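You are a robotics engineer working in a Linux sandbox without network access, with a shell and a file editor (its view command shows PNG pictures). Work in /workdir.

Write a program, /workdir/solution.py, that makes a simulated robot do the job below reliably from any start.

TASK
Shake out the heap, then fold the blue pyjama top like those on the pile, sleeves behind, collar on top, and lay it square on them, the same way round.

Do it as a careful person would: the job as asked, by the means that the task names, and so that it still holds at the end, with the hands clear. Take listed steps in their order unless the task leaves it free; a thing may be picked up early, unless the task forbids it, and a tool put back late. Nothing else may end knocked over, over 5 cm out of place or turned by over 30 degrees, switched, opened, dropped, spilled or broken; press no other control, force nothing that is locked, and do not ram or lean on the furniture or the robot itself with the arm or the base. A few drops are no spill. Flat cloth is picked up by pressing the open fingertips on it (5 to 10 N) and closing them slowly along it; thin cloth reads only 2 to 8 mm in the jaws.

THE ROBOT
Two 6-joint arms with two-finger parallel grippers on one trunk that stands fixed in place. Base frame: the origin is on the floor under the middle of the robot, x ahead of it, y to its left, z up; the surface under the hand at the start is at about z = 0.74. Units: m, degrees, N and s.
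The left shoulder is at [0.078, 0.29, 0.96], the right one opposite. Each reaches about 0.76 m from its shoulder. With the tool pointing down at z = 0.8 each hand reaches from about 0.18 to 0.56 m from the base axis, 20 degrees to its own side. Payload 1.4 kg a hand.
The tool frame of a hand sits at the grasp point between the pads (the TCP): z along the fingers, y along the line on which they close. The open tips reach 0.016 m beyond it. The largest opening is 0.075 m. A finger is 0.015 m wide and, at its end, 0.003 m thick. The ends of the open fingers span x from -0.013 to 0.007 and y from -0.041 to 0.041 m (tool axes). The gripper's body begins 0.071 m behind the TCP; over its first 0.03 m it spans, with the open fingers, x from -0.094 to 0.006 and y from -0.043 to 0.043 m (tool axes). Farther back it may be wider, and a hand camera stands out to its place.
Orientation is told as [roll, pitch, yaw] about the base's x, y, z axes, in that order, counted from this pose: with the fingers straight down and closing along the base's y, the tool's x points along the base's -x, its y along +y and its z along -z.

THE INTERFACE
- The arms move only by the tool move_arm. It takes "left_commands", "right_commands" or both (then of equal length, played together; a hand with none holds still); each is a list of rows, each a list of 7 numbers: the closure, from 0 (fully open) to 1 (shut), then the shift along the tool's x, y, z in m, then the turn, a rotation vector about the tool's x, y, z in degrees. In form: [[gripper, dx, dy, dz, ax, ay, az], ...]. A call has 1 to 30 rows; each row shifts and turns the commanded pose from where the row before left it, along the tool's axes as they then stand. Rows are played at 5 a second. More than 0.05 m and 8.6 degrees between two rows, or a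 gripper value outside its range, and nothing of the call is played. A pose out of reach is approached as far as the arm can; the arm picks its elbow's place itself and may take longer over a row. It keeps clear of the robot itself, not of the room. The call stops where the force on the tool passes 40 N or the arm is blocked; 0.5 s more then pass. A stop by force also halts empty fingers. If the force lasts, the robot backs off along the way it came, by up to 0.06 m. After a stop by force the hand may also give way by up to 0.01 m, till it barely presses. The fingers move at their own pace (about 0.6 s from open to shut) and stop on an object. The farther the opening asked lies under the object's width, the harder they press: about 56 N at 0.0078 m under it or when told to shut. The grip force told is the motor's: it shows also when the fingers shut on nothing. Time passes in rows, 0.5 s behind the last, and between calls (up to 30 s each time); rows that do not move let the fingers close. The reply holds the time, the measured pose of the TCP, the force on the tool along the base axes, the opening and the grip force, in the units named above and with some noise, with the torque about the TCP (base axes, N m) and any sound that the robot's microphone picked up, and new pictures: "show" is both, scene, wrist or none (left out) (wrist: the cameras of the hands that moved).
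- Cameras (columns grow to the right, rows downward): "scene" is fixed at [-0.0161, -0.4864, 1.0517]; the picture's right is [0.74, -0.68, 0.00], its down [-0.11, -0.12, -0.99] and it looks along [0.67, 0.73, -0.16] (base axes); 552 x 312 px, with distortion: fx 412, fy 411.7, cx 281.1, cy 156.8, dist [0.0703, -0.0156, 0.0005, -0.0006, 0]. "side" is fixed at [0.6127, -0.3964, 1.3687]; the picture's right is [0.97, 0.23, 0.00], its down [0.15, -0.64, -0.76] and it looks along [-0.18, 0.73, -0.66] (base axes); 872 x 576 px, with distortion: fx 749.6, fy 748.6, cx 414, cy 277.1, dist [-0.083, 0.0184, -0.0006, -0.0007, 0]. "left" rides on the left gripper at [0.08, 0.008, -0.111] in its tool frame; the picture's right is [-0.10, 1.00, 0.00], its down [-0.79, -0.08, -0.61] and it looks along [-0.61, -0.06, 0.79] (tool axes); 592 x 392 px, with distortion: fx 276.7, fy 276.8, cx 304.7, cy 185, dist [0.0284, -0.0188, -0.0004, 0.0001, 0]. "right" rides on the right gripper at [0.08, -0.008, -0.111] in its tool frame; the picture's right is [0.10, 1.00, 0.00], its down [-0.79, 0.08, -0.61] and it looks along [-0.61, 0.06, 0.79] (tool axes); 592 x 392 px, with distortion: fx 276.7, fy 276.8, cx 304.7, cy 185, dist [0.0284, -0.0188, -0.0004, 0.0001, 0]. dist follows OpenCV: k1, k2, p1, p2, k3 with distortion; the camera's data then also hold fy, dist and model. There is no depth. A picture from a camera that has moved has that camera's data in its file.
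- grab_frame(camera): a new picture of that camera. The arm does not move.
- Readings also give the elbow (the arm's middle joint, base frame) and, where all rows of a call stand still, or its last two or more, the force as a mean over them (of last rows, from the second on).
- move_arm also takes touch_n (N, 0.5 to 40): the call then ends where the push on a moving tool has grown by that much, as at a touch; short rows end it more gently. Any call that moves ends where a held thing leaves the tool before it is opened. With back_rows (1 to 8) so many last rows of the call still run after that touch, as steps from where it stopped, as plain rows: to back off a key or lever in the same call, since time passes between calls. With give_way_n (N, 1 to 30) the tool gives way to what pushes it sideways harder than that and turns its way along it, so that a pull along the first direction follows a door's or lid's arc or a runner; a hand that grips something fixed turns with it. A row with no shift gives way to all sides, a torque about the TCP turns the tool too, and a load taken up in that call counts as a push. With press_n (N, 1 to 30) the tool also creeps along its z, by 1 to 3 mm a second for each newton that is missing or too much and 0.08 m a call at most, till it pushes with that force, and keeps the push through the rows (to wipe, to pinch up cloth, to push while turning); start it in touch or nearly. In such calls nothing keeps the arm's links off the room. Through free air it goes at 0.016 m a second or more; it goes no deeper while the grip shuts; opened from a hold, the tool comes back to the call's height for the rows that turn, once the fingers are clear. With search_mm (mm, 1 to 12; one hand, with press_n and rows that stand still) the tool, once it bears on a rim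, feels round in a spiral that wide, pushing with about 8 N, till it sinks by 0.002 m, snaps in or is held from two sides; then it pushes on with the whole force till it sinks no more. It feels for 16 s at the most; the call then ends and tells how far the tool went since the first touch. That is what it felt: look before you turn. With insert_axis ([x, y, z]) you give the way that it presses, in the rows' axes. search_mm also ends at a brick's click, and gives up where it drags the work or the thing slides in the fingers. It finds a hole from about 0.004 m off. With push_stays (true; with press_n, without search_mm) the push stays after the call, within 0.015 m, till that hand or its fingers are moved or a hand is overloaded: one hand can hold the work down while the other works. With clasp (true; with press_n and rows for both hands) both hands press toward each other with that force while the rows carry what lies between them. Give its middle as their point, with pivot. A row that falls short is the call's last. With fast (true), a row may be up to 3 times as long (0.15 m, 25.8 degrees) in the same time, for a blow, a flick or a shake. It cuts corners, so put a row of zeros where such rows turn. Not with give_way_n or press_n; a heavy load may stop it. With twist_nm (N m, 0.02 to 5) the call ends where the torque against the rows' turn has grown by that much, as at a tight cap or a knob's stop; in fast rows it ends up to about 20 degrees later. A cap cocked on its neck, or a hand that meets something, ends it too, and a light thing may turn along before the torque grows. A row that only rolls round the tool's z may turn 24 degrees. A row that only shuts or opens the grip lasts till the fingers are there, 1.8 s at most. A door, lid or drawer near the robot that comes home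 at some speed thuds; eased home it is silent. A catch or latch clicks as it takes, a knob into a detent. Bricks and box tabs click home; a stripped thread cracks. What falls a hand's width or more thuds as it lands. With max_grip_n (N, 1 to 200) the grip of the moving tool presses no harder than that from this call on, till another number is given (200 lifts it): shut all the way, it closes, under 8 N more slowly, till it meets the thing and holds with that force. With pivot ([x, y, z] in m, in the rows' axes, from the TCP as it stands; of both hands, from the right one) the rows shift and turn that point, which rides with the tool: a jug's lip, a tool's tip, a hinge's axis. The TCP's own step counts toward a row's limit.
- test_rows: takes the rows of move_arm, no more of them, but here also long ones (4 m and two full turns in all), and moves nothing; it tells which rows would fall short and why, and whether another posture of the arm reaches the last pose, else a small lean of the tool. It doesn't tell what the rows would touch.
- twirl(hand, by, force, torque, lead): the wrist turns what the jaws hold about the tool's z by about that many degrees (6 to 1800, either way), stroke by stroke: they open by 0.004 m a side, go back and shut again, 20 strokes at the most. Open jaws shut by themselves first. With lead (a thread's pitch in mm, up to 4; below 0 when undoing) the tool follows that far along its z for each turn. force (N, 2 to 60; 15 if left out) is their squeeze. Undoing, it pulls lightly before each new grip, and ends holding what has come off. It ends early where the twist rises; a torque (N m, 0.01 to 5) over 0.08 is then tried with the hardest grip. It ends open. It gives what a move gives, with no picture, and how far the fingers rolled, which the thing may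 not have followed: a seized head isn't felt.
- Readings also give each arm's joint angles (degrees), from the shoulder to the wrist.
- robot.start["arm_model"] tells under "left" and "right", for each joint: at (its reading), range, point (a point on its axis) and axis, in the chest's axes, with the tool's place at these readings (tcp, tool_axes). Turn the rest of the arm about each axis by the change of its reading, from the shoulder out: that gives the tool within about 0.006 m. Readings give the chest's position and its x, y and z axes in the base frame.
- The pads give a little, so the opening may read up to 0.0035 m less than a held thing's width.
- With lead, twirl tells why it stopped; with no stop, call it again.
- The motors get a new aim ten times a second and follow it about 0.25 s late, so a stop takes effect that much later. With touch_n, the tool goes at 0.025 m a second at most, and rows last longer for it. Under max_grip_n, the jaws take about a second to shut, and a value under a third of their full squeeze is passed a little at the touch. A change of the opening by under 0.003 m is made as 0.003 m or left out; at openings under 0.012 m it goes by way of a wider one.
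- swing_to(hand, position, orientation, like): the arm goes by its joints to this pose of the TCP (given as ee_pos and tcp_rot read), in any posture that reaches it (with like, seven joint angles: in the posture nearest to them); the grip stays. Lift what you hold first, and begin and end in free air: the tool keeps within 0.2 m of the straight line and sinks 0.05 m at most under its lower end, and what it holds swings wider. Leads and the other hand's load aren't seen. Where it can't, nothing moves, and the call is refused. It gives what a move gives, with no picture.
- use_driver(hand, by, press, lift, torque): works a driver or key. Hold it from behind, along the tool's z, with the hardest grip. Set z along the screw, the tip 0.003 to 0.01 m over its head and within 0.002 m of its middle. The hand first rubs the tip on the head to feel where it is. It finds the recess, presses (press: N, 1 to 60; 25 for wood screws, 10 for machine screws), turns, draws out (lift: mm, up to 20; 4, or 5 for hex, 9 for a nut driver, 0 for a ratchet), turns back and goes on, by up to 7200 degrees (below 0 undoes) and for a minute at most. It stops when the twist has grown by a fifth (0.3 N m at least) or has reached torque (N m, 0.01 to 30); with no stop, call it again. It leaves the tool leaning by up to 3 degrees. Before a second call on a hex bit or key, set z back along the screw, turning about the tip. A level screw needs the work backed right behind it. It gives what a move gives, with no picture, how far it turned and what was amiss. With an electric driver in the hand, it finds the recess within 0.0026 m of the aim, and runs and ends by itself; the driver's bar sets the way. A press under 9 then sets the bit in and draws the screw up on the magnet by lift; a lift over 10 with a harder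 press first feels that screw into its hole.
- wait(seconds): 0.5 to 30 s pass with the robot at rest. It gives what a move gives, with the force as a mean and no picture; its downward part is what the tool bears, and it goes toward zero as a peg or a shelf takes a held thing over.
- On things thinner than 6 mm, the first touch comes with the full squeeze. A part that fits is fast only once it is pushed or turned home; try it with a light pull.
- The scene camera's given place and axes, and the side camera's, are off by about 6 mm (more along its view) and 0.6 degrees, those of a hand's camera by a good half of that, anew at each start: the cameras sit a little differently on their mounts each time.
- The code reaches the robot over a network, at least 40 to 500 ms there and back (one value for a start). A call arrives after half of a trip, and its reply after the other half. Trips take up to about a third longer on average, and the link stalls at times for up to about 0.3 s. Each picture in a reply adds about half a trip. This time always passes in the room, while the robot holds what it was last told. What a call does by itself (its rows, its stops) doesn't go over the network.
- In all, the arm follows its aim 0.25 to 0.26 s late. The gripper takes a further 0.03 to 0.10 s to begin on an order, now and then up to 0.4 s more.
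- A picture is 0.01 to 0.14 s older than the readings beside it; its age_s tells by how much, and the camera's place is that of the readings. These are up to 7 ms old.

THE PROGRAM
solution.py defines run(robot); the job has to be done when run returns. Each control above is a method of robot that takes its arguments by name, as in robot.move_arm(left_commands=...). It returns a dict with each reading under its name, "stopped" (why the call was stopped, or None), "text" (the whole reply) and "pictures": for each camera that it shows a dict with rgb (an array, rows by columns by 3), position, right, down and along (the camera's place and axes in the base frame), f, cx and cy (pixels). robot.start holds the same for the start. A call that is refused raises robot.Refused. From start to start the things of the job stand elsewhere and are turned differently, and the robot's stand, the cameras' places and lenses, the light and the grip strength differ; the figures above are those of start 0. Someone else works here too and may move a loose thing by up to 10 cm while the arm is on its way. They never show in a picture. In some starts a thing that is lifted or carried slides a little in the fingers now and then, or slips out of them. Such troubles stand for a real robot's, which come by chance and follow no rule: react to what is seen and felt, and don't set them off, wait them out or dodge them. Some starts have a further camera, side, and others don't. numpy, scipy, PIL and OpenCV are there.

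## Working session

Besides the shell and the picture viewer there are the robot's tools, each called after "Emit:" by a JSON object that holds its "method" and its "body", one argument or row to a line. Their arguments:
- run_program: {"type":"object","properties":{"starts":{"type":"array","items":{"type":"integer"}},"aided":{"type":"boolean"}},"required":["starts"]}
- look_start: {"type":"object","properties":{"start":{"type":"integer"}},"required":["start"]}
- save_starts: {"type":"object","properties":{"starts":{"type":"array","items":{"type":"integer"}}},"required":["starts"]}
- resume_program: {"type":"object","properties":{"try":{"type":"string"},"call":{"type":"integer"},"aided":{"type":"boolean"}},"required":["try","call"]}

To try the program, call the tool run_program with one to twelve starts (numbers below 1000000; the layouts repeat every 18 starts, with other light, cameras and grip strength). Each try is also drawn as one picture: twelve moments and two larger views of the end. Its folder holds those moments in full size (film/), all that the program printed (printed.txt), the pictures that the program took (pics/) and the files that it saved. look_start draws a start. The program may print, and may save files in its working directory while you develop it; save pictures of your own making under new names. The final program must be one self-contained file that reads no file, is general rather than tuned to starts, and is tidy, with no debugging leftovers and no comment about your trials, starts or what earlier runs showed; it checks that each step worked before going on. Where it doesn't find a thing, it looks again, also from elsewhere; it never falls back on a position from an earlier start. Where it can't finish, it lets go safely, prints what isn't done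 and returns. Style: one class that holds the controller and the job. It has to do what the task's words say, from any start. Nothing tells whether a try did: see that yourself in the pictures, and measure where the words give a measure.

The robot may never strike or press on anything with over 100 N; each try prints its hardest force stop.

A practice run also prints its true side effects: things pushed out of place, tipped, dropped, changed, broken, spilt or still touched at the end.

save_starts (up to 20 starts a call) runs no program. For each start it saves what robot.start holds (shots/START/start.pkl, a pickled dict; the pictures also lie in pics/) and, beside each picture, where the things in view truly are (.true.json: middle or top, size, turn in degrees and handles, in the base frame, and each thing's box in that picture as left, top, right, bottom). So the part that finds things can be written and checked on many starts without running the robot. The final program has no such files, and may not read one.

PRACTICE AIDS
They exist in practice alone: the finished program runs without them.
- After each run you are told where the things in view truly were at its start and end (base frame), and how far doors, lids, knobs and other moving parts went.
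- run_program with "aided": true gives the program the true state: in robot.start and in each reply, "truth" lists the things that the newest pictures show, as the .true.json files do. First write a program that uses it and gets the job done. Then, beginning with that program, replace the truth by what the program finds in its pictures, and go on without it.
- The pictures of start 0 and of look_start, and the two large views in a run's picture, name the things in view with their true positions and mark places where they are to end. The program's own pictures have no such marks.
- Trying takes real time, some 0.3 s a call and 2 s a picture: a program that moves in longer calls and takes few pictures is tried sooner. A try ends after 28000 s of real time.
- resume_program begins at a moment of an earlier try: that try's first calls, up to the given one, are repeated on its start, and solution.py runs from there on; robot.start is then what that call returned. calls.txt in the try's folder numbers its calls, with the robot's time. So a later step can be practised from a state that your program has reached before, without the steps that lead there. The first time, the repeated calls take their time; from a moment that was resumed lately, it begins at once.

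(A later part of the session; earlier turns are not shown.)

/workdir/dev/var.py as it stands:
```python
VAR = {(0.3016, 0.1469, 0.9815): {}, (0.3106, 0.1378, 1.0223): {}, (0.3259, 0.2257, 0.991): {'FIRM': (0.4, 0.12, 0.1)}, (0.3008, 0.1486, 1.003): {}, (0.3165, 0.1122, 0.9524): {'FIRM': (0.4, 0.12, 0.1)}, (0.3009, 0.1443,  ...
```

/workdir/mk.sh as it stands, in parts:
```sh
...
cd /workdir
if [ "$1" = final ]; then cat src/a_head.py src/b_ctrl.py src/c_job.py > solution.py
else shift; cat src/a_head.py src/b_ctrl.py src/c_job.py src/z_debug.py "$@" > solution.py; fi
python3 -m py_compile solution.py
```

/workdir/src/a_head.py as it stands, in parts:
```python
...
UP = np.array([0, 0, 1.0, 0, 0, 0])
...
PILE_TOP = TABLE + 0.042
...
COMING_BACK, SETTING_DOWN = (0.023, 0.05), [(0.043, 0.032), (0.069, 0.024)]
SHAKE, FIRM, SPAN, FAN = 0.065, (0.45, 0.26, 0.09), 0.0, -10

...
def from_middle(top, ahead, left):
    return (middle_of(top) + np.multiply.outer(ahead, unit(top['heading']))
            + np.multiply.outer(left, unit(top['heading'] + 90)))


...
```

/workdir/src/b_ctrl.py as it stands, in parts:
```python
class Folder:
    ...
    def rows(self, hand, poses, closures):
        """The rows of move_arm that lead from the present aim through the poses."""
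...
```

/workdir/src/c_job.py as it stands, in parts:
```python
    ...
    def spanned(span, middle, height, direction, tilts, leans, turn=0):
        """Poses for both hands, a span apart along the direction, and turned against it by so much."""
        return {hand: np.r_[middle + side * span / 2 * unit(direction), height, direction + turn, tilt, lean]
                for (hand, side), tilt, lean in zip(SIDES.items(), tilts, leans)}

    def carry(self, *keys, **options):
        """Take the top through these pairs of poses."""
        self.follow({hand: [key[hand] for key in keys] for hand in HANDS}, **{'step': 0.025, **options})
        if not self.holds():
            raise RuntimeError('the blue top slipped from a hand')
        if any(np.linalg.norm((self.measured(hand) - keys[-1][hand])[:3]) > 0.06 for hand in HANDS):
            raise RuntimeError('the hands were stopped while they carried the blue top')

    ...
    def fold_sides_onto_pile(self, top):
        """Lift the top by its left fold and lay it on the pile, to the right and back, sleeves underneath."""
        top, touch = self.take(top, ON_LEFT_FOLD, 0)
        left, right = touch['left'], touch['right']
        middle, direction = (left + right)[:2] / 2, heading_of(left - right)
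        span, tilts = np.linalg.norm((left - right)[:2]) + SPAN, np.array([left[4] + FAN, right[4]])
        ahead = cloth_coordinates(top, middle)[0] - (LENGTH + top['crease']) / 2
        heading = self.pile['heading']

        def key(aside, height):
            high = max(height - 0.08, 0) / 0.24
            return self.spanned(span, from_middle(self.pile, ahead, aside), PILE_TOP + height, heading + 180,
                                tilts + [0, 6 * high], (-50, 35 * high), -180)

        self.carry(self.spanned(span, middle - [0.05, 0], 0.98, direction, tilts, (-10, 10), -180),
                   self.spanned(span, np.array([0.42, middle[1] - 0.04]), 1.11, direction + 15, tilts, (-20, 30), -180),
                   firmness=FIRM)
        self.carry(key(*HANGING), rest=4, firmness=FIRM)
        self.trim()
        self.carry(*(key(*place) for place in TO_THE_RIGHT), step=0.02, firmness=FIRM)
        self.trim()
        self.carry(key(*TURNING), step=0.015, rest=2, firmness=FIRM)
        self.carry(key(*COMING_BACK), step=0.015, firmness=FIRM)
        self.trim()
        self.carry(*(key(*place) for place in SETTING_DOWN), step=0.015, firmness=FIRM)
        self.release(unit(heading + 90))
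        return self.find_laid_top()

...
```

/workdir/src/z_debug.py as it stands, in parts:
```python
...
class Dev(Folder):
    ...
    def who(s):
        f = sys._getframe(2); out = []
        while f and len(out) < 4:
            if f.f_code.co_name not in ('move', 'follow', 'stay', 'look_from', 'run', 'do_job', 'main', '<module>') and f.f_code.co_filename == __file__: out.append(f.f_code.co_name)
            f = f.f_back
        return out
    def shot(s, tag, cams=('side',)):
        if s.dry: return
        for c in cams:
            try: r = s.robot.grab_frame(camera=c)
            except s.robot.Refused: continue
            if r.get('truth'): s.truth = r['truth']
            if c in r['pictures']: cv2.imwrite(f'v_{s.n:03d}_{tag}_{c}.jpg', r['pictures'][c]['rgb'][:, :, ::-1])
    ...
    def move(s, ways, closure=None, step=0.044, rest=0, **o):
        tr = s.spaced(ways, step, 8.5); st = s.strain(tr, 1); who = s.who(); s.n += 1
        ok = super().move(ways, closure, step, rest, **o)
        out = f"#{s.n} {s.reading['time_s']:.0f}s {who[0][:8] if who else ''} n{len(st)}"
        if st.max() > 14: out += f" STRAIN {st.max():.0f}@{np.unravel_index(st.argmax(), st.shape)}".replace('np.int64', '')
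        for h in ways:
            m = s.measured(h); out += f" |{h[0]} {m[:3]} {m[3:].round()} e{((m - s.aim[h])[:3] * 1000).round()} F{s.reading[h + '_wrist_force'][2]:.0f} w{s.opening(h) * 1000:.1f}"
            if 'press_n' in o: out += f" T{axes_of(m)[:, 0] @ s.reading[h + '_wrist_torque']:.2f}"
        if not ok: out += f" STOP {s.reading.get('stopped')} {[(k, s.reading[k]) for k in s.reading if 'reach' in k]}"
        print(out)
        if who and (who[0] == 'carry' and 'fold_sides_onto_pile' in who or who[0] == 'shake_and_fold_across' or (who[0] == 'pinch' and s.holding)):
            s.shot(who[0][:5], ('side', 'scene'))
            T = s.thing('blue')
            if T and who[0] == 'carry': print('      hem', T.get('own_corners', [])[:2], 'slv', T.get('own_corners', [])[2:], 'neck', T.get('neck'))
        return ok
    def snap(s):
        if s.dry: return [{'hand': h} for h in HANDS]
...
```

Emit:
{"method": "run_program", "body": {
  "starts": [13,9,17,24,7,19,1002,16,4,8,11,2],
  "aided": true
}}

```text
start 13: the program ran to its end; ended at 147 s after 86 calls; force stops 0; side effects: pyjama top is still touched; picture: runs/021_start13/film.png
truly, at the start (base frame, m): blue pyjama top middle [0.474, 0.042, 0.742], its own corners (two of the hem, then the upper outer ends) [[0.245, 0.211, 0.742], [0.241, -0.122, 0.742], [0.586, -0.212, 0.743], [0.592, 0.293, 0.743]], the middle of its top edge [0.677, 0.039, 0.742], 100% lying open; folded green pyjama top middle [0.461, -0.388, 0.771], turned -70.0 degrees; folded red pyjama top middle [0.458, -0.383, 0.75], turned -73.0 degrees
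truly, at the end (base frame, m): blue pyjama top middle [0.414, -0.123, 1.0], its own corners (two of the hem, then the upper outer ends) [[0.523, -0.114, 1.06], [0.516, -0.107, 0.874], [0.429, -0.145, 0.784], [0.452, -0.092, 0.986]], the middle of its top edge [0.523, -0.145, 1.032], 10% lying open; folded green pyjama top middle [0.461, -0.388, 0.771], turned -70.0 degrees; folded red pyjama top middle [0.458, -0.383, 0.75], turned -73.0 degrees
Not done: probe over
real 2065

start 9: the program ran to its end; ended at 143 s after 86 calls; force stops 0; side effects: pyjama top is still touched; picture: runs/021_start9/film.png
truly, at the start (base frame, m): blue pyjama top middle [0.499, 0.022, 0.742], its own corners (two of the hem, then the upper outer ends) [[0.268, 0.19, 0.742], [0.267, -0.143, 0.742], [0.612, -0.231, 0.743], [0.615, 0.274, 0.743]], the middle of its top edge [0.702, 0.021, 0.742], 100% lying open; folded green pyjama top middle [0.49, -0.398, 0.771], turned -87.0 degrees; folded red pyjama top middle [0.489, -0.394, 0.75], turned -90.0 degrees
truly, at the end (base frame, m): blue pyjama top middle [0.461, -0.158, 1.004], its own corners (two of the hem, then the upper outer ends) [[0.575, -0.181, 1.059], [0.554, -0.166, 0.869], [0.446, -0.189, 0.795], [0.506, -0.141, 0.99]], the middle of its top edge [0.557, -0.212, 1.031], 11% lying open; folded green pyjama top middle [0.49, -0.398, 0.771], turned -87.0 degrees; folded red pyjama top middle [0.489, -0.394, 0.75], turned -90.0 degrees
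Not done: probe over
real 1992

start 17: the program ran to its end; ended at 144 s after 91 calls; force stops 0; side effects: pyjama top is still touched; picture: runs/021_start17/film.png
truly, at the start (base frame, m): blue pyjama top middle [0.45, 0.125, 0.742], its own corners (two of the hem, then the upper outer ends) [[0.222, 0.295, 0.742], [0.216, -0.038, 0.742], [0.56, -0.13, 0.743], [0.569, 0.375, 0.743]], the middle of its top edge [0.653, 0.121, 0.742], 100% lying open; folded green pyjama top middle [0.417, -0.326, 0.771], turned -123.0 degrees; folded red pyjama top middle [0.415, -0.318, 0.75], turned -125.0 degrees
truly, at the end (base frame, m): blue pyjama top middle [0.443, -0.215, 1.004], its own corners (two of the hem, then the upper outer ends) [[0.542, -0.254, 1.048], [0.534, -0.228, 0.865], [0.441, -0.235, 0.794], [0.481, -0.211, 0.976]], the middle of its top edge [0.538, -0.281, 1.036], 10% lying open; folded green pyjama top middle [0.417, -0.326, 0.771], turned -123.0 degrees; folded red pyjama top middle [0.415, -0.318, 0.75], turned -125.0 degrees
Not done: probe over
real 1988

start 24: the program ran to its end; ended at 156 s after 86 calls; force stops 0; side effects: pyjama top is still touched; picture: runs/021_start24/film.png
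truly, at the start (base frame, m): blue pyjama top middle [0.409, 0.086, 0.742], its own corners (two of the hem, then the upper outer ends) [[0.17, 0.242, 0.742], [0.186, -0.091, 0.742], [0.536, -0.161, 0.743], [0.512, 0.344, 0.743]], the middle of its top edge [0.612, 0.096, 0.742], 100% lying open; folded green pyjama top middle [0.333, -0.392, 0.771], turned -86.0 degrees; folded red pyjama top middle [0.333, -0.386, 0.75], turned -89.0 degrees
truly, at the end (base frame, m): blue pyjama top middle [0.369, -0.175, 1.005], its own corners (two of the hem, then the upper outer ends) [[0.469, -0.189, 1.057], [0.473, -0.176, 0.886], [0.4, -0.202, 0.796], [0.392, -0.154, 0.98]], the middle of its top edge [0.473, -0.209, 1.051], 11% lying open; folded green pyjama top middle [0.333, -0.392, 0.771], turned -86.0 degrees; folded red pyjama top middle [0.333, -0.386, 0.75], turned -89.0 degrees
Not done: probe over
real 2057

start 7: the program ran to its end; ended at 135 s after 86 calls; force stops 0; side effects: pyjama top is still touched; picture: runs/021_start7/film.png
truly, at the start (base frame, m): blue pyjama top middle [0.419, 0.032, 0.742], its own corners (two of the hem, then the upper outer ends) [[0.189, 0.2, 0.742], [0.187, -0.133, 0.742], [0.531, -0.221, 0.743], [0.535, 0.283, 0.743]], the middle of its top edge [0.622, 0.031, 0.742], 100% lying open; folded green pyjama top middle [0.349, -0.405, 0.771], turned -81.0 degrees; folded red pyjama top middle [0.349, -0.396, 0.75], turned -84.0 degrees
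truly, at the end (base frame, m): blue pyjama top middle [0.36, -0.164, 0.998], its own corners (two of the hem, then the upper outer ends) [[0.472, -0.176, 1.08], [0.468, -0.167, 0.865], [0.367, -0.203, 0.783], [0.378, -0.137, 0.987]], the middle of its top edge [0.455, -0.207, 1.031], 12% lying open; folded green pyjama top middle [0.349, -0.405, 0.771], turned -81.0 degrees; folded red pyjama top middle [0.349, -0.396, 0.75], turned -84.0 degrees
Not done: probe over
real 1970

start 19: the program ran to its end; ended at 149 s after 86 calls; force stops 0; side effects: pyjama top is still touched; picture: runs/021_start19/film.png
truly, at the start (base frame, m): blue pyjama top middle [0.414, -0.014, 0.742], its own corners (two of the hem, then the upper outer ends) [[0.175, 0.141, 0.742], [0.191, -0.191, 0.742], [0.541, -0.26, 0.743], [0.516, 0.244, 0.742]], the middle of its top edge [0.617, -0.004, 0.742], 100% lying open; folded green pyjama top middle [0.366, -0.41, 0.771], turned -111.0 degrees; folded red pyjama top middle [0.364, -0.403, 0.75], turned -114.0 degrees
truly, at the end (base frame, m): blue pyjama top middle [0.412, -0.199, 1.01], its own corners (two of the hem, then the upper outer ends) [[0.518, -0.224, 1.056], [0.497, -0.235, 0.881], [0.408, -0.215, 0.794], [0.466, -0.171, 0.992]], the middle of its top edge [0.508, -0.256, 1.037], 10% lying open; folded green pyjama top middle [0.366, -0.41, 0.771], turned -111.0 degrees; folded red pyjama top middle [0.364, -0.403, 0.75], turned -114.0 degrees
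Not done: probe over
real 2120

start 1002: the program ran to its end; ended at 149 s after 86 calls; force stops 0; side effects: pyjama top is still touched; picture: runs/021_start1002/film.png
truly, at the start (base frame, m): blue pyjama top middle [0.411, 0.009, 0.742], its own corners (two of the hem, then the upper outer ends) [[0.187, 0.185, 0.742], [0.173, -0.148, 0.742], [0.515, -0.248, 0.743], [0.536, 0.256, 0.743]], the middle of its top edge [0.614, 0.0, 0.742], 100% lying open; folded green pyjama top middle [0.338, -0.496, 0.771], turned -100.0 degrees; folded red pyjama top middle [0.337, -0.497, 0.75], turned -102.0 degrees
truly, at the end (base frame, m): blue pyjama top middle [0.395, -0.185, 1.011], its own corners (two of the hem, then the upper outer ends) [[0.504, -0.203, 1.069], [0.503, -0.192, 0.884], [0.392, -0.213, 0.798], [0.433, -0.165, 0.989]], the middle of its top edge [0.495, -0.226, 1.04], 11% lying open
Not done: probe over
real 2067

start 16: the program ran to its end; ended at 152 s after 86 calls; force stops 0; side effects: pyjama top is still touched; picture: runs/021_start16/film.png
truly, at the start (base frame, m): blue pyjama top middle [0.403, -0.03, 0.742], its own corners (two of the hem, then the upper outer ends) [[0.172, 0.137, 0.742], [0.171, -0.196, 0.742], [0.517, -0.283, 0.743], [0.518, 0.222, 0.743]], the middle of its top edge [0.606, -0.031, 0.742], 100% lying open; folded green pyjama top middle [0.337, -0.51, 0.771], turned -102.0 degrees; folded red pyjama top middle [0.335, -0.51, 0.75], turned -104.0 degrees
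truly, at the end (base frame, m): blue pyjama top middle [0.401, -0.207, 1.005], its own corners (two of the hem, then the upper outer ends) [[0.502, -0.243, 1.06], [0.505, -0.225, 0.884], [0.415, -0.247, 0.797], [0.428, -0.189, 0.978]], the middle of its top edge [0.484, -0.271, 1.053], 12% lying open
Not done: probe over
real 2075

start 4: the program ran to its end; ended at 149 s after 86 calls; force stops 0; side effects: pyjama top is still touched; picture: runs/021_start4/film.png
truly, at the start (base frame, m): blue pyjama top middle [0.451, -0.032, 0.742], its own corners (two of the hem, then the upper outer ends) [[0.223, 0.139, 0.742], [0.216, -0.194, 0.742], [0.56, -0.287, 0.743], [0.571, 0.218, 0.743]], the middle of its top edge [0.654, -0.037, 0.742], 100% lying open; folded green pyjama top middle [0.454, -0.495, 0.771], turned -110.0 degrees; folded red pyjama top middle [0.452, -0.489, 0.75], turned -112.0 degrees
truly, at the end (base frame, m): blue pyjama top middle [0.458, -0.169, 1.002], its own corners (two of the hem, then the upper outer ends) [[0.569, -0.194, 1.067], [0.554, -0.18, 0.866], [0.448, -0.187, 0.784], [0.503, -0.151, 0.994]], the middle of its top edge [0.559, -0.222, 1.021], 10% lying open
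Not done: probe over
real 2114

start 8: the program ran to its end; ended at 144 s after 86 calls; force stops 0; side effects: pyjama top is still touched; picture: runs/021_start8/film.png
truly, at the start (base frame, m): blue pyjama top middle [0.46, 0.018, 0.742], its own corners (two of the hem, then the upper outer ends) [[0.23, 0.186, 0.742], [0.227, -0.147, 0.742], [0.573, -0.235, 0.743], [0.577, 0.269, 0.743]], the middle of its top edge [0.663, 0.016, 0.742], 100% lying open; folded green pyjama top middle [0.364, -0.424, 0.771], turned -82.0 degrees; folded red pyjama top middle [0.364, -0.416, 0.75], turned -84.0 degrees
truly, at the end (base frame, m): blue pyjama top middle [0.365, -0.173, 1.001], its own corners (two of the hem, then the upper outer ends) [[0.472, -0.189, 1.062], [0.472, -0.178, 0.878], [0.37, -0.208, 0.792], [0.395, -0.154, 0.974]], the middle of its top edge [0.46, -0.219, 1.04], 11% lying open; folded green pyjama top middle [0.364, -0.424, 0.771], turned -82.0 degrees; folded red pyjama top middle [0.364, -0.416, 0.75], turned -84.0 degrees
Not done: probe over
real 2162

start 11: the program ran to its end; ended at 146 s after 86 calls; force stops 0; side effects: pyjama top is still touched; picture: runs/021_start11/film.png
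truly, at the start (base frame, m): blue pyjama top middle [0.506, 0.033, 0.742], its own corners (two of the hem, then the upper outer ends) [[0.271, 0.194, 0.742], [0.278, -0.139, 0.742], [0.626, -0.217, 0.743], [0.613, 0.287, 0.741]], the middle of its top edge [0.709, 0.037, 0.742], 100% lying open; folded green pyjama top middle [0.513, -0.405, 0.771], turned -100.0 degrees; folded red pyjama top middle [0.511, -0.405, 0.75], turned -103.0 degrees
truly, at the end (base frame, m): blue pyjama top middle [0.516, -0.141, 1.011], its own corners (two of the hem, then the upper outer ends) [[0.637, -0.161, 1.083], [0.627, -0.171, 0.884], [0.529, -0.157, 0.795], [0.539, -0.112, 0.999]], the middle of its top edge [0.614, -0.182, 1.045], 10% lying open; folded green pyjama top middle [0.513, -0.405, 0.771], turned -100.0 degrees; folded red pyjama top middle [0.511, -0.405, 0.75], turned -103.0 degrees
Not done: probe over
real 2068

start 2: the program ran to its end; ended at 133 s after 86 calls; force stops 0; side effects: pyjama top is still touched; picture: runs/021_start2/film.png
truly, at the start (base frame, m): blue pyjama top middle [0.463, 0.007, 0.742], its own corners (two of the hem, then the upper outer ends) [[0.238, 0.182, 0.742], [0.225, -0.151, 0.742], [0.568, -0.25, 0.743], [0.588, 0.254, 0.743]], the middle of its top edge [0.666, -0.001, 0.742], 100% lying open; folded green pyjama top middle [0.511, -0.429, 0.771], turned -82.0 degrees; folded red pyjama top middle [0.511, -0.42, 0.75], turned -84.0 degrees
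truly, at the end (base frame, m): blue pyjama top middle [0.477, -0.15, 1.011], its own corners (two of the hem, then the upper outer ends) [[0.591, -0.173, 1.079], [0.563, -0.16, 0.871], [0.466, -0.18, 0.801], [0.537, -0.133, 1.006]], the middle of its top edge [0.575, -0.2, 1.04], 11% lying open; folded green pyjama top middle [0.511, -0.429, 0.771], turned -82.0 degrees; folded red pyjama top middle [0.511, -0.42, 0.75], turned -84.0 degrees
Not done: probe over
real 1746
```

```bash
cd /workdir && cat > tools/probe.py <<'E'
import sys,glob,cv2,numpy as np
run,starts,cam=sys.argv[1],sys.argv[2].split(','),sys.argv[3]; tags=sys.argv[4].split(','); size=int(sys.argv[5]); rows=[]
for s in starts:
    row=[]; box=None
    for t in tags:
        fs=glob.glob(f'/workdir/runs/{run}_start{s}/v_*_p{t}_{cam}.jpg')
        if not fs: row.append(np.zeros((size,size,3),np.uint8)); continue
        im=cv2.imread(fs[0])
        if box is None:
            b=im.astype(int); m=cv2.erode(((b[...,0]-b[...,2])>20).astype(np.uint8),np.ones((3,3))); ys,xs=np.nonzero(m)
            box=(xs.min()+xs.max())//2,(ys.min()+ys.max())//2,max(np.ptp(xs),np.ptp(ys))//2+18
        cx,cy,r=box; p=cv2.copyMakeBorder(im,r,r,r,r,cv2.BORDER_CONSTANT); c=cv2.resize(p[cy:cy+2*r,cx:cx+2*r],(size,size),interpolation=cv2.INTER_CUBIC)
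        c=np.clip(c*1.4,0,255).astype(np.uint8); cv2.putText(c,s+' '+t,(4,16),0,0.5,(0,0,255),1); row.append(c)
    rows.append(np.hstack(row))
cv2.imwrite('/workdir/tmp/a.png',np.vstack(rows))
E
python3 tools/probe.py 021 13,9,24,17,2,4 scene base,span,skew,lyaw+,lyaw-,ltilt,back3,shake 240; grep -h PROBE runs/021_start13/log.txt runs/021_start9/log.txt
```

```text
  PROBE base [3.9, -4.1, 2.6] [-3.0, -0.1, 1.2]
  PROBE span [5.8, -4.0, 2.8] [-6.9, 2.0, -0.9]
  PROBE back [-1.9, 3.0, -3.6] [-4.9, 0.5, -2.0]
  PROBE skew [3.5, -3.7, 2.5] [-4.2, 0.9, -0.7]
  PROBE back2 [-1.9, 4.1, -3.5] [-3.5, 0.3, -1.8]
  PROBE lyaw+ [1.7, -1.7, 1.5] [-3.5, 1.4, -0.6]
  PROBE lyaw- [-2.8, 4.0, -4.1] [-7.3, 1.9, -3.4]
  PROBE ltilt [2.4, -1.4, 1.6] [-6.4, 0.7, -2.3]
  PROBE back3 [4.0, -2.7, 2.6] [-5.7, 0.0, -2.3]
  PROBE shake [-0.9, 2.8, -3.7] [-6.6, 0.3, -3.4]
  PROBE base [3.2, -1.4, 3.2] [-4.8, 0.6, -0.7]
  PROBE span [7.2, -4.6, 3.2] [-7.8, 3.6, -2.5]
  PROBE back [-4.9, 4.2, -4.6] [-6.5, 2.7, -2.9]
  PROBE skew [5.1, -4.2, 2.7] [-4.9, 2.6, -2.7]
  PROBE back2 [0.3, -0.1, 0.2] [-3.4, 1.5, -1.8]
  PROBE lyaw+ [1.4, -1.0, -0.6] [-4.4, 0.7, -0.7]
  PROBE lyaw- [-5.0, 2.3, -3.5] [-3.6, 1.2, -0.9]
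  PROBE ltilt [-0.7, 1.0, -2.7] [-2.4, 0.3, -0.4]
  PROBE back3 [0.1, 0.4, -2.7] [-2.1, 1.0, -0.3]
  PROBE shake [-3.8, 3.8, -4.1] [-6.5, 2.1, -3.1]
```

View /workdir/tmp/a.png

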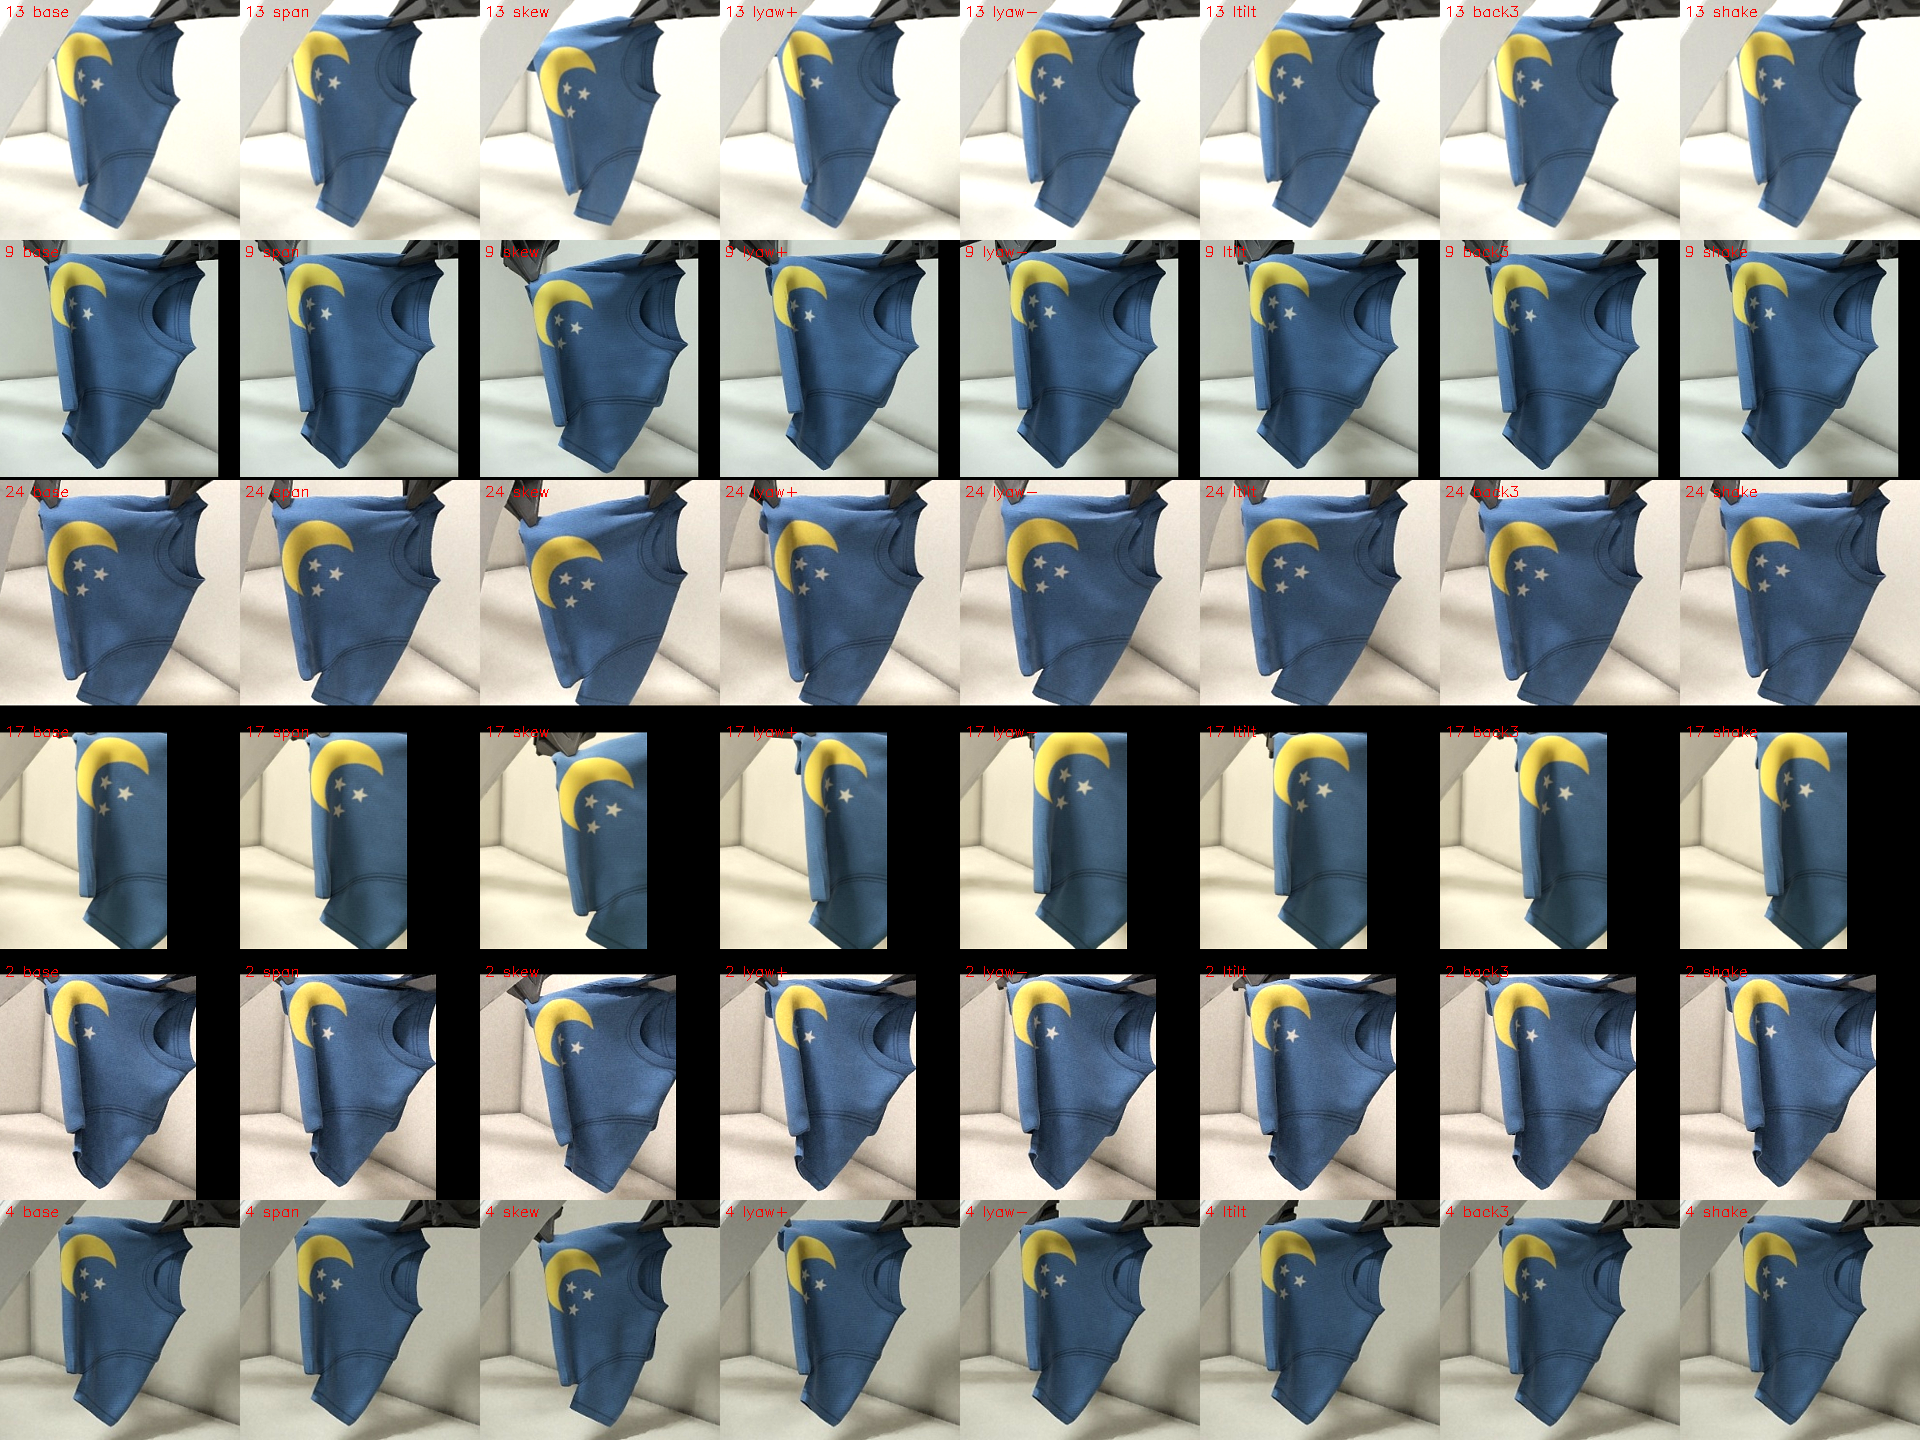

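```bash
cd /workdir && python3 tools/probe.py 021 7,19,1002,16,8,11 scene base,span,skew,lyaw+,lyaw-,ltilt 250
```

```text
(no output)
```

View /workdir/tmp/a.png

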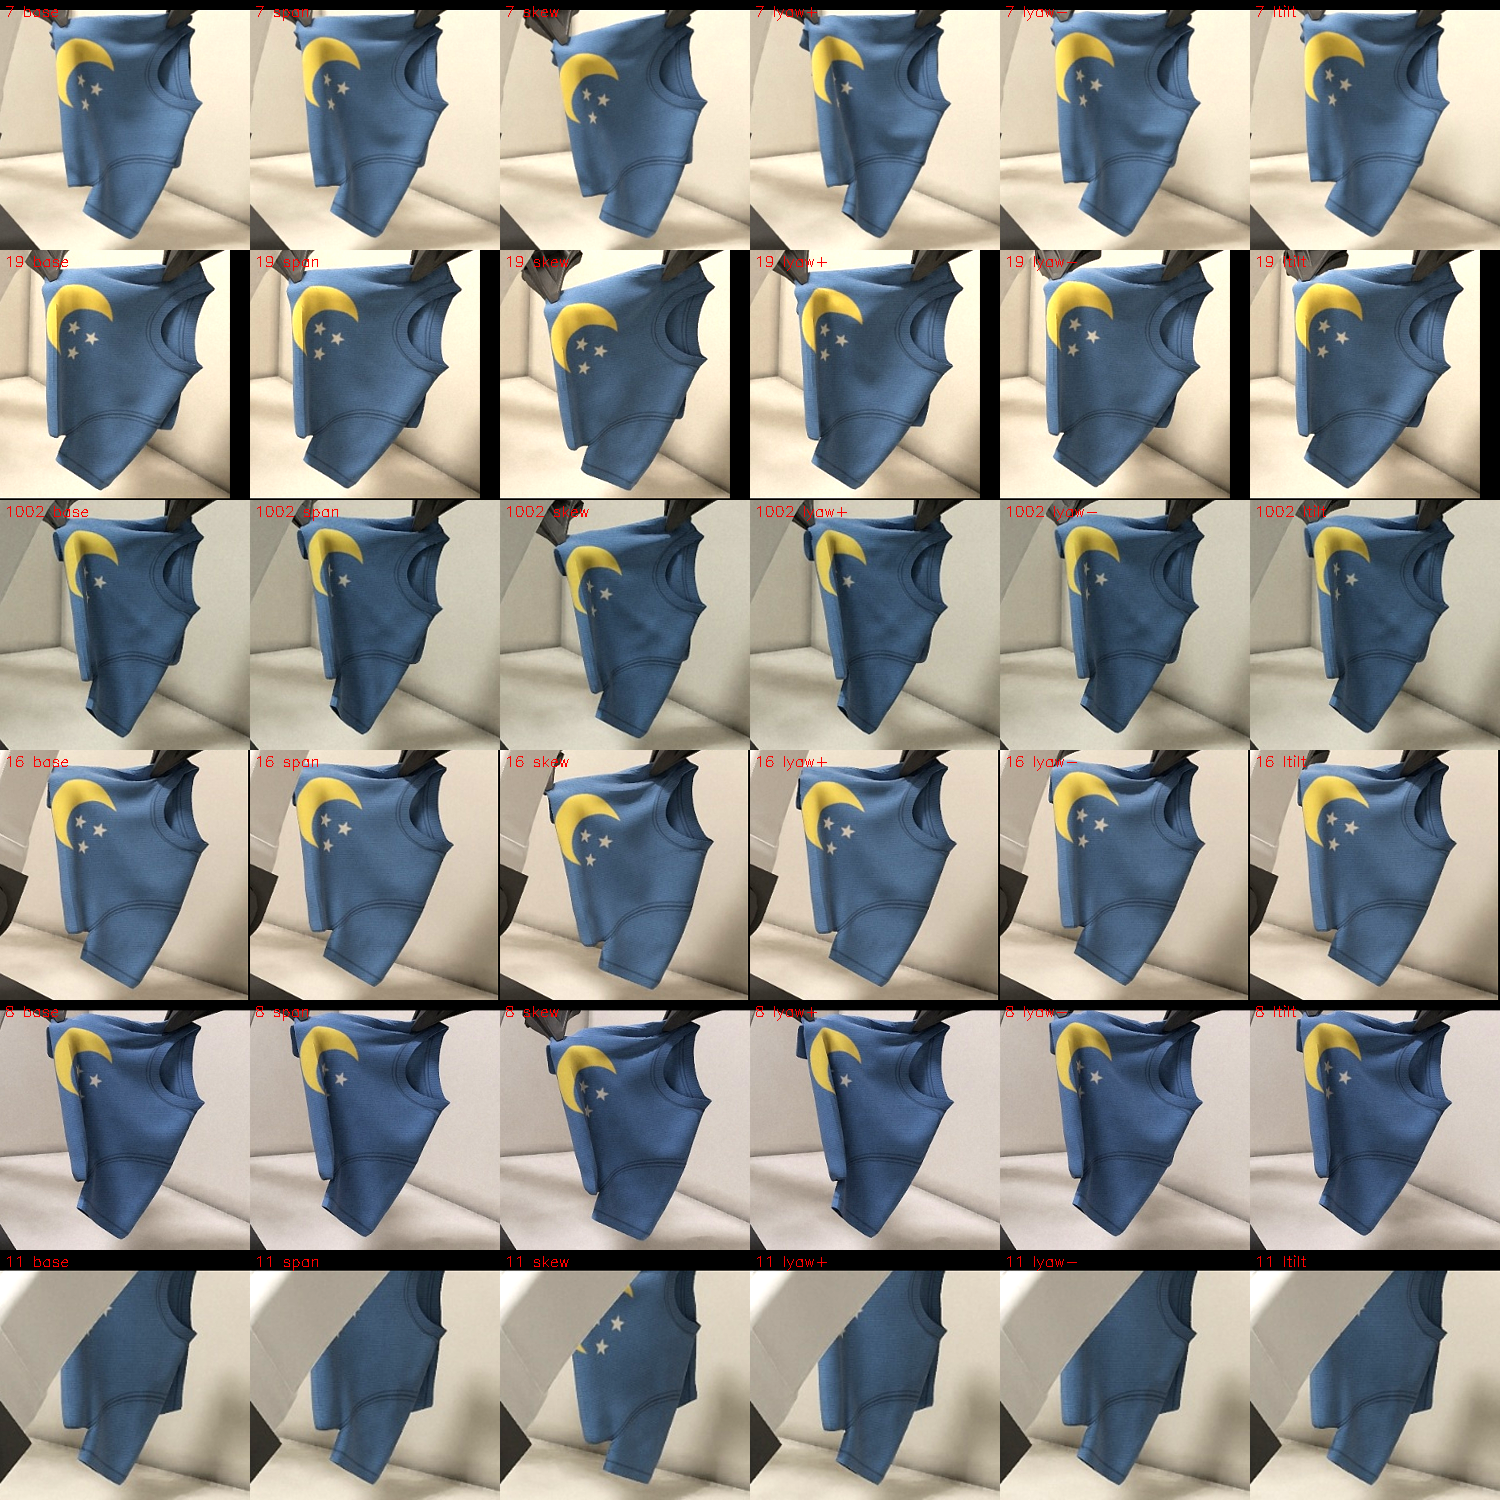

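```bash
cd /workdir && cp -r src old5 && python3 - <<'E'
import re
p='src/a_head.py'; s=open(p).read()
s=s.replace("SHAKE, FIRM, SPAN, FAN = 0.065, (0.45, 0.26, 0.09), 0.0, -10","SHAKE, FIRM, SPAN, FAN, TWIST, SKEW = 0.065, (0.45, 0.26, 0.09), 0.0, -15, -20, 0.0")
open(p,'w').write(s)
p='src/c_job.py'; s=open(p).read()
old=s[s.index("            return self.spanned(span, from_middle(self.pile, ahead, aside)"):s.index("        self.carry(self.spanned(span, middle - [0.05, 0], 0.98")]
new='''            swing = high * SKEW / span * height
            poses = self.spanned(span, from_middle(self.pile, ahead - swing, aside), PILE_TOP + height, heading + 180,
                                 tilts + [0, 6 * high], (-50, 35 * high), -180)
            poses['left'] += high * np.array([0, 0, -SKEW / 2, TWIST, 0, 0])
            poses['right'] += high * SKEW / 2 * UP
            return poses

'''
s=s.replace(old,new); open(p,'w').write(s)
p='src/z_debug.py'; s=open(p).read()
s=s.replace("        return ok\n    def snap","        if who and who[0] == 'pinch' and 'fold_sides_onto_pile' in who and ('press_n' in o and closure is None or s.holding): s.shot('grip', ('left', 'right'))\n        return ok\n    def snap")
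open(p,'w').write(s)
E
cat tools/var.py
python3 tools/var.py "{13:{'ON_LEFT_FOLD':{'left':(0.231,0.089,35),'right':(0.392,0.089,0)}},9:{'ON_LEFT_FOLD':{'left':(0.231,0.089,35),'right':(0.392,0.089,0)}},1002:{'ON_LEFT_FOLD':{'left':(0.231,0.089,35),'right':(0.392,0.089,0)}},17:{'ON_LEFT_FOLD':{'left':(0.231,0.089,35),'right':(0.392,0.089,0)}},2:{'SKEW':0.018},8:{'SKEW':0.018},24:{'SKEW':0.018},11:{'SKEW':0.018}}" > dev/var.py; ./mk.sh dev dev/var.py; python3 tools/dry.py 2 8 14 2>&1 | grep -E "carry|WALLS" | tail -24 | cut -c1-200
```

```text
import sys,pickle
V=eval(sys.argv[1]); print('VAR =',{tuple(pickle.load(open(f'/workdir/shots/{n}/start.pkl','rb'))['left_ee_pos']):v for n,v in V.items()})
#36 104s carry n5 |l [ 0.373 -0.176  0.806] [-14.  20. -51.] e[ 0. -0.  0.] F0 w4.0 |r [ 0.531 -0.216  0.806] [-14.   4.   2.] e[0. 0. 0.] F0 w4.0
WALLS far/left/right [0.028 0.115 0.097] time 128
#10 25s carry n12 |l [0.41  0.156 1.063] [ 89.   9. -18.] e[0. 0. 3.] F-0 w4.0 |r [ 0.407 -0.124  1.063] [ 90.   2. -18.] e[ 0. -0.  3.] F-1 w4.0
#12 35s carry n25 |l [ 0.583 -0.078  0.988] [ 14.  18. -48.] e[ 0. -0.  3.] F-0 w4.0 |r [ 0.309 -0.136  0.988] [ 14.   3. -10.] e[0. 0. 3.] F-1 w4.0
#13 39s carry n16 |l [0.552 0.069 0.823] [ 12.  14. -35.] e[0. 0. 0.] F-0 w4.0 |r [0.278 0.01  0.823] [ 12.  -0. -16.] e[ 0. -0.  0.] F-1 w4.0
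#14 42s carry n8 |l [0.536 0.142 0.76 ] [ 12.  14. -28.] e[0. 0. 0.] F-0 w4.0 |r [0.262 0.084 0.76 ] [ 12.  -4. -14.] e[ 0. -0.  0.] F-1 w4.0
#31 86s carry n15 |l [0.383 0.092 1.113] [-63.  28.   7.] e[ 0. -0.  3.] F-0 w4.0 |r [ 0.457 -0.053  1.113] [-63. -13.  27.] e[0. 0. 3.] F-1 w4.0
#32 90s carry n13 |l [ 0.264 -0.139  1.104] [-32.  20. -41.] e[ 0. -0.  3.] F-0 w4.0 |r [ 0.424 -0.168  1.122] [-14.   4.  46.] e[0. 0. 3.] F-1 w4.0
#33 94s carry n14 |l [ 0.258 -0.311  0.992] [-22.  20. -50.] e[ 0.  0. -0.] F-0 w4.0 |r [ 0.417 -0.339  1.002] [-12.   6.  21.] e[0. 0. 0.] F-1 w4.0
#34 96s carry n5 |l [ 0.254 -0.36   0.956] [-19.  20. -53.] e[-0.  0.  0.] F-0 w4.0 |r [ 0.414 -0.389  0.964] [-12.   2.  15.] e[0. 0. 0.] F-1 w4.0
#35 100s carry n12 |l [ 0.283 -0.244  0.832] [-11.  19. -49.] e[-0.  0.  0.] F-0 w4.0 |r [ 0.443 -0.273  0.832] [-10. -12.   2.] e[0. 0. 0.] F-1 w4.0
#36 101s carry n4 |l [ 0.291 -0.199  0.806] [-11.  15. -47.] e[0. 0. 0.] F-0 w4.0 |r [ 0.451 -0.228  0.806] [-10. -13.   0.] e[ 0. -0.  0.] F-1 w4.0
WALLS far/left/right [0.053 0.126 0.091] time 124
#10 25s carry n12 |l [0.421 0.073 1.063] [ 88.  -8. -13.] e[ 0. -0.  3.] F-1 w4.0 |r [ 0.414 -0.212  1.063] [ 89.   0. -15.] e[0. 0. 3.] F-0 w4.0
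#12 37s carry n28 |l [ 0.586 -0.078  0.988] [ 15.  -5. -74.] e[ 0. -0.  3.] F-1 w4.0 |r [ 0.308 -0.137  0.988] [ 14.   3. -10.] e[0. 0. 3.] F-0 w4.0
#13 41s carry n18 |l [0.555 0.069 0.823] [ 12.   3. -26.] e[0. 0. 0.] F-1 w4.0 |r [0.277 0.01  0.823] [ 12.  -0. -16.] e[ 0. -0.  0.] F-0 w4.0
#14 44s carry n8 |l [0.539 0.142 0.76 ] [ 12.   0. -27.] e[0. 0. 0.] F-1 w4.0 |r [0.261 0.083 0.76 ] [ 12.  -4. -11.] e[ 0. -0.  0.] F-0 w4.0
#31 89s carry n15 |l [0.383 0.092 1.113] [-63.  28.   7.] e[ 0. -0.  3.] F-1 w4.0 |r [ 0.457 -0.053  1.113] [-63. -14.  27.] e[0. 0. 3.] F-0 w4.0
#32 95s carry n22 |l [ 0.397 -0.136  1.113] [-41.  24. -75.] e[ 0. -0.  3.] F-1 w4.0 |r [ 0.55  -0.192  1.113] [-25.  -0.  64.] e[0. 0. 3.] F-0 w4.0
#33 100s carry n16 |l [ 0.339 -0.296  0.997] [-31.  22. -63.] e[ 0. -0. -0.] F-1 w4.0 |r [ 0.492 -0.352  0.997] [-22.   9.  17.] e[ 0. -0.  0.] F-0 w4.0
#34 102s carry n5 |l [ 0.322 -0.342  0.96 ] [-28.  22. -65.] e[ 0. -0.  0.] F-1 w4.0 |r [ 0.475 -0.398  0.96 ] [-22.   4.  22.] e[0. 0. 0.] F-0 w4.0
#35 105s carry n12 |l [ 0.363 -0.23   0.832] [-20.  20. -53.] e[0. 0. 0.] F-1 w4.0 |r [ 0.516 -0.286  0.832] [-21.  -7.  12.] e[0. 0. 0.] F-0 w4.0
#36 107s carry n5 |l [ 0.379 -0.187  0.806] [-20.  20. -49.] e[-0.  0.  0.] F-1 w4.0 |r [ 0.532 -0.243  0.806] [-21.   0.   7.] e[0. 0. 0.] F-0 w4.0
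WALLS far/left/right [0.028 0.034 0.116] time 133
```

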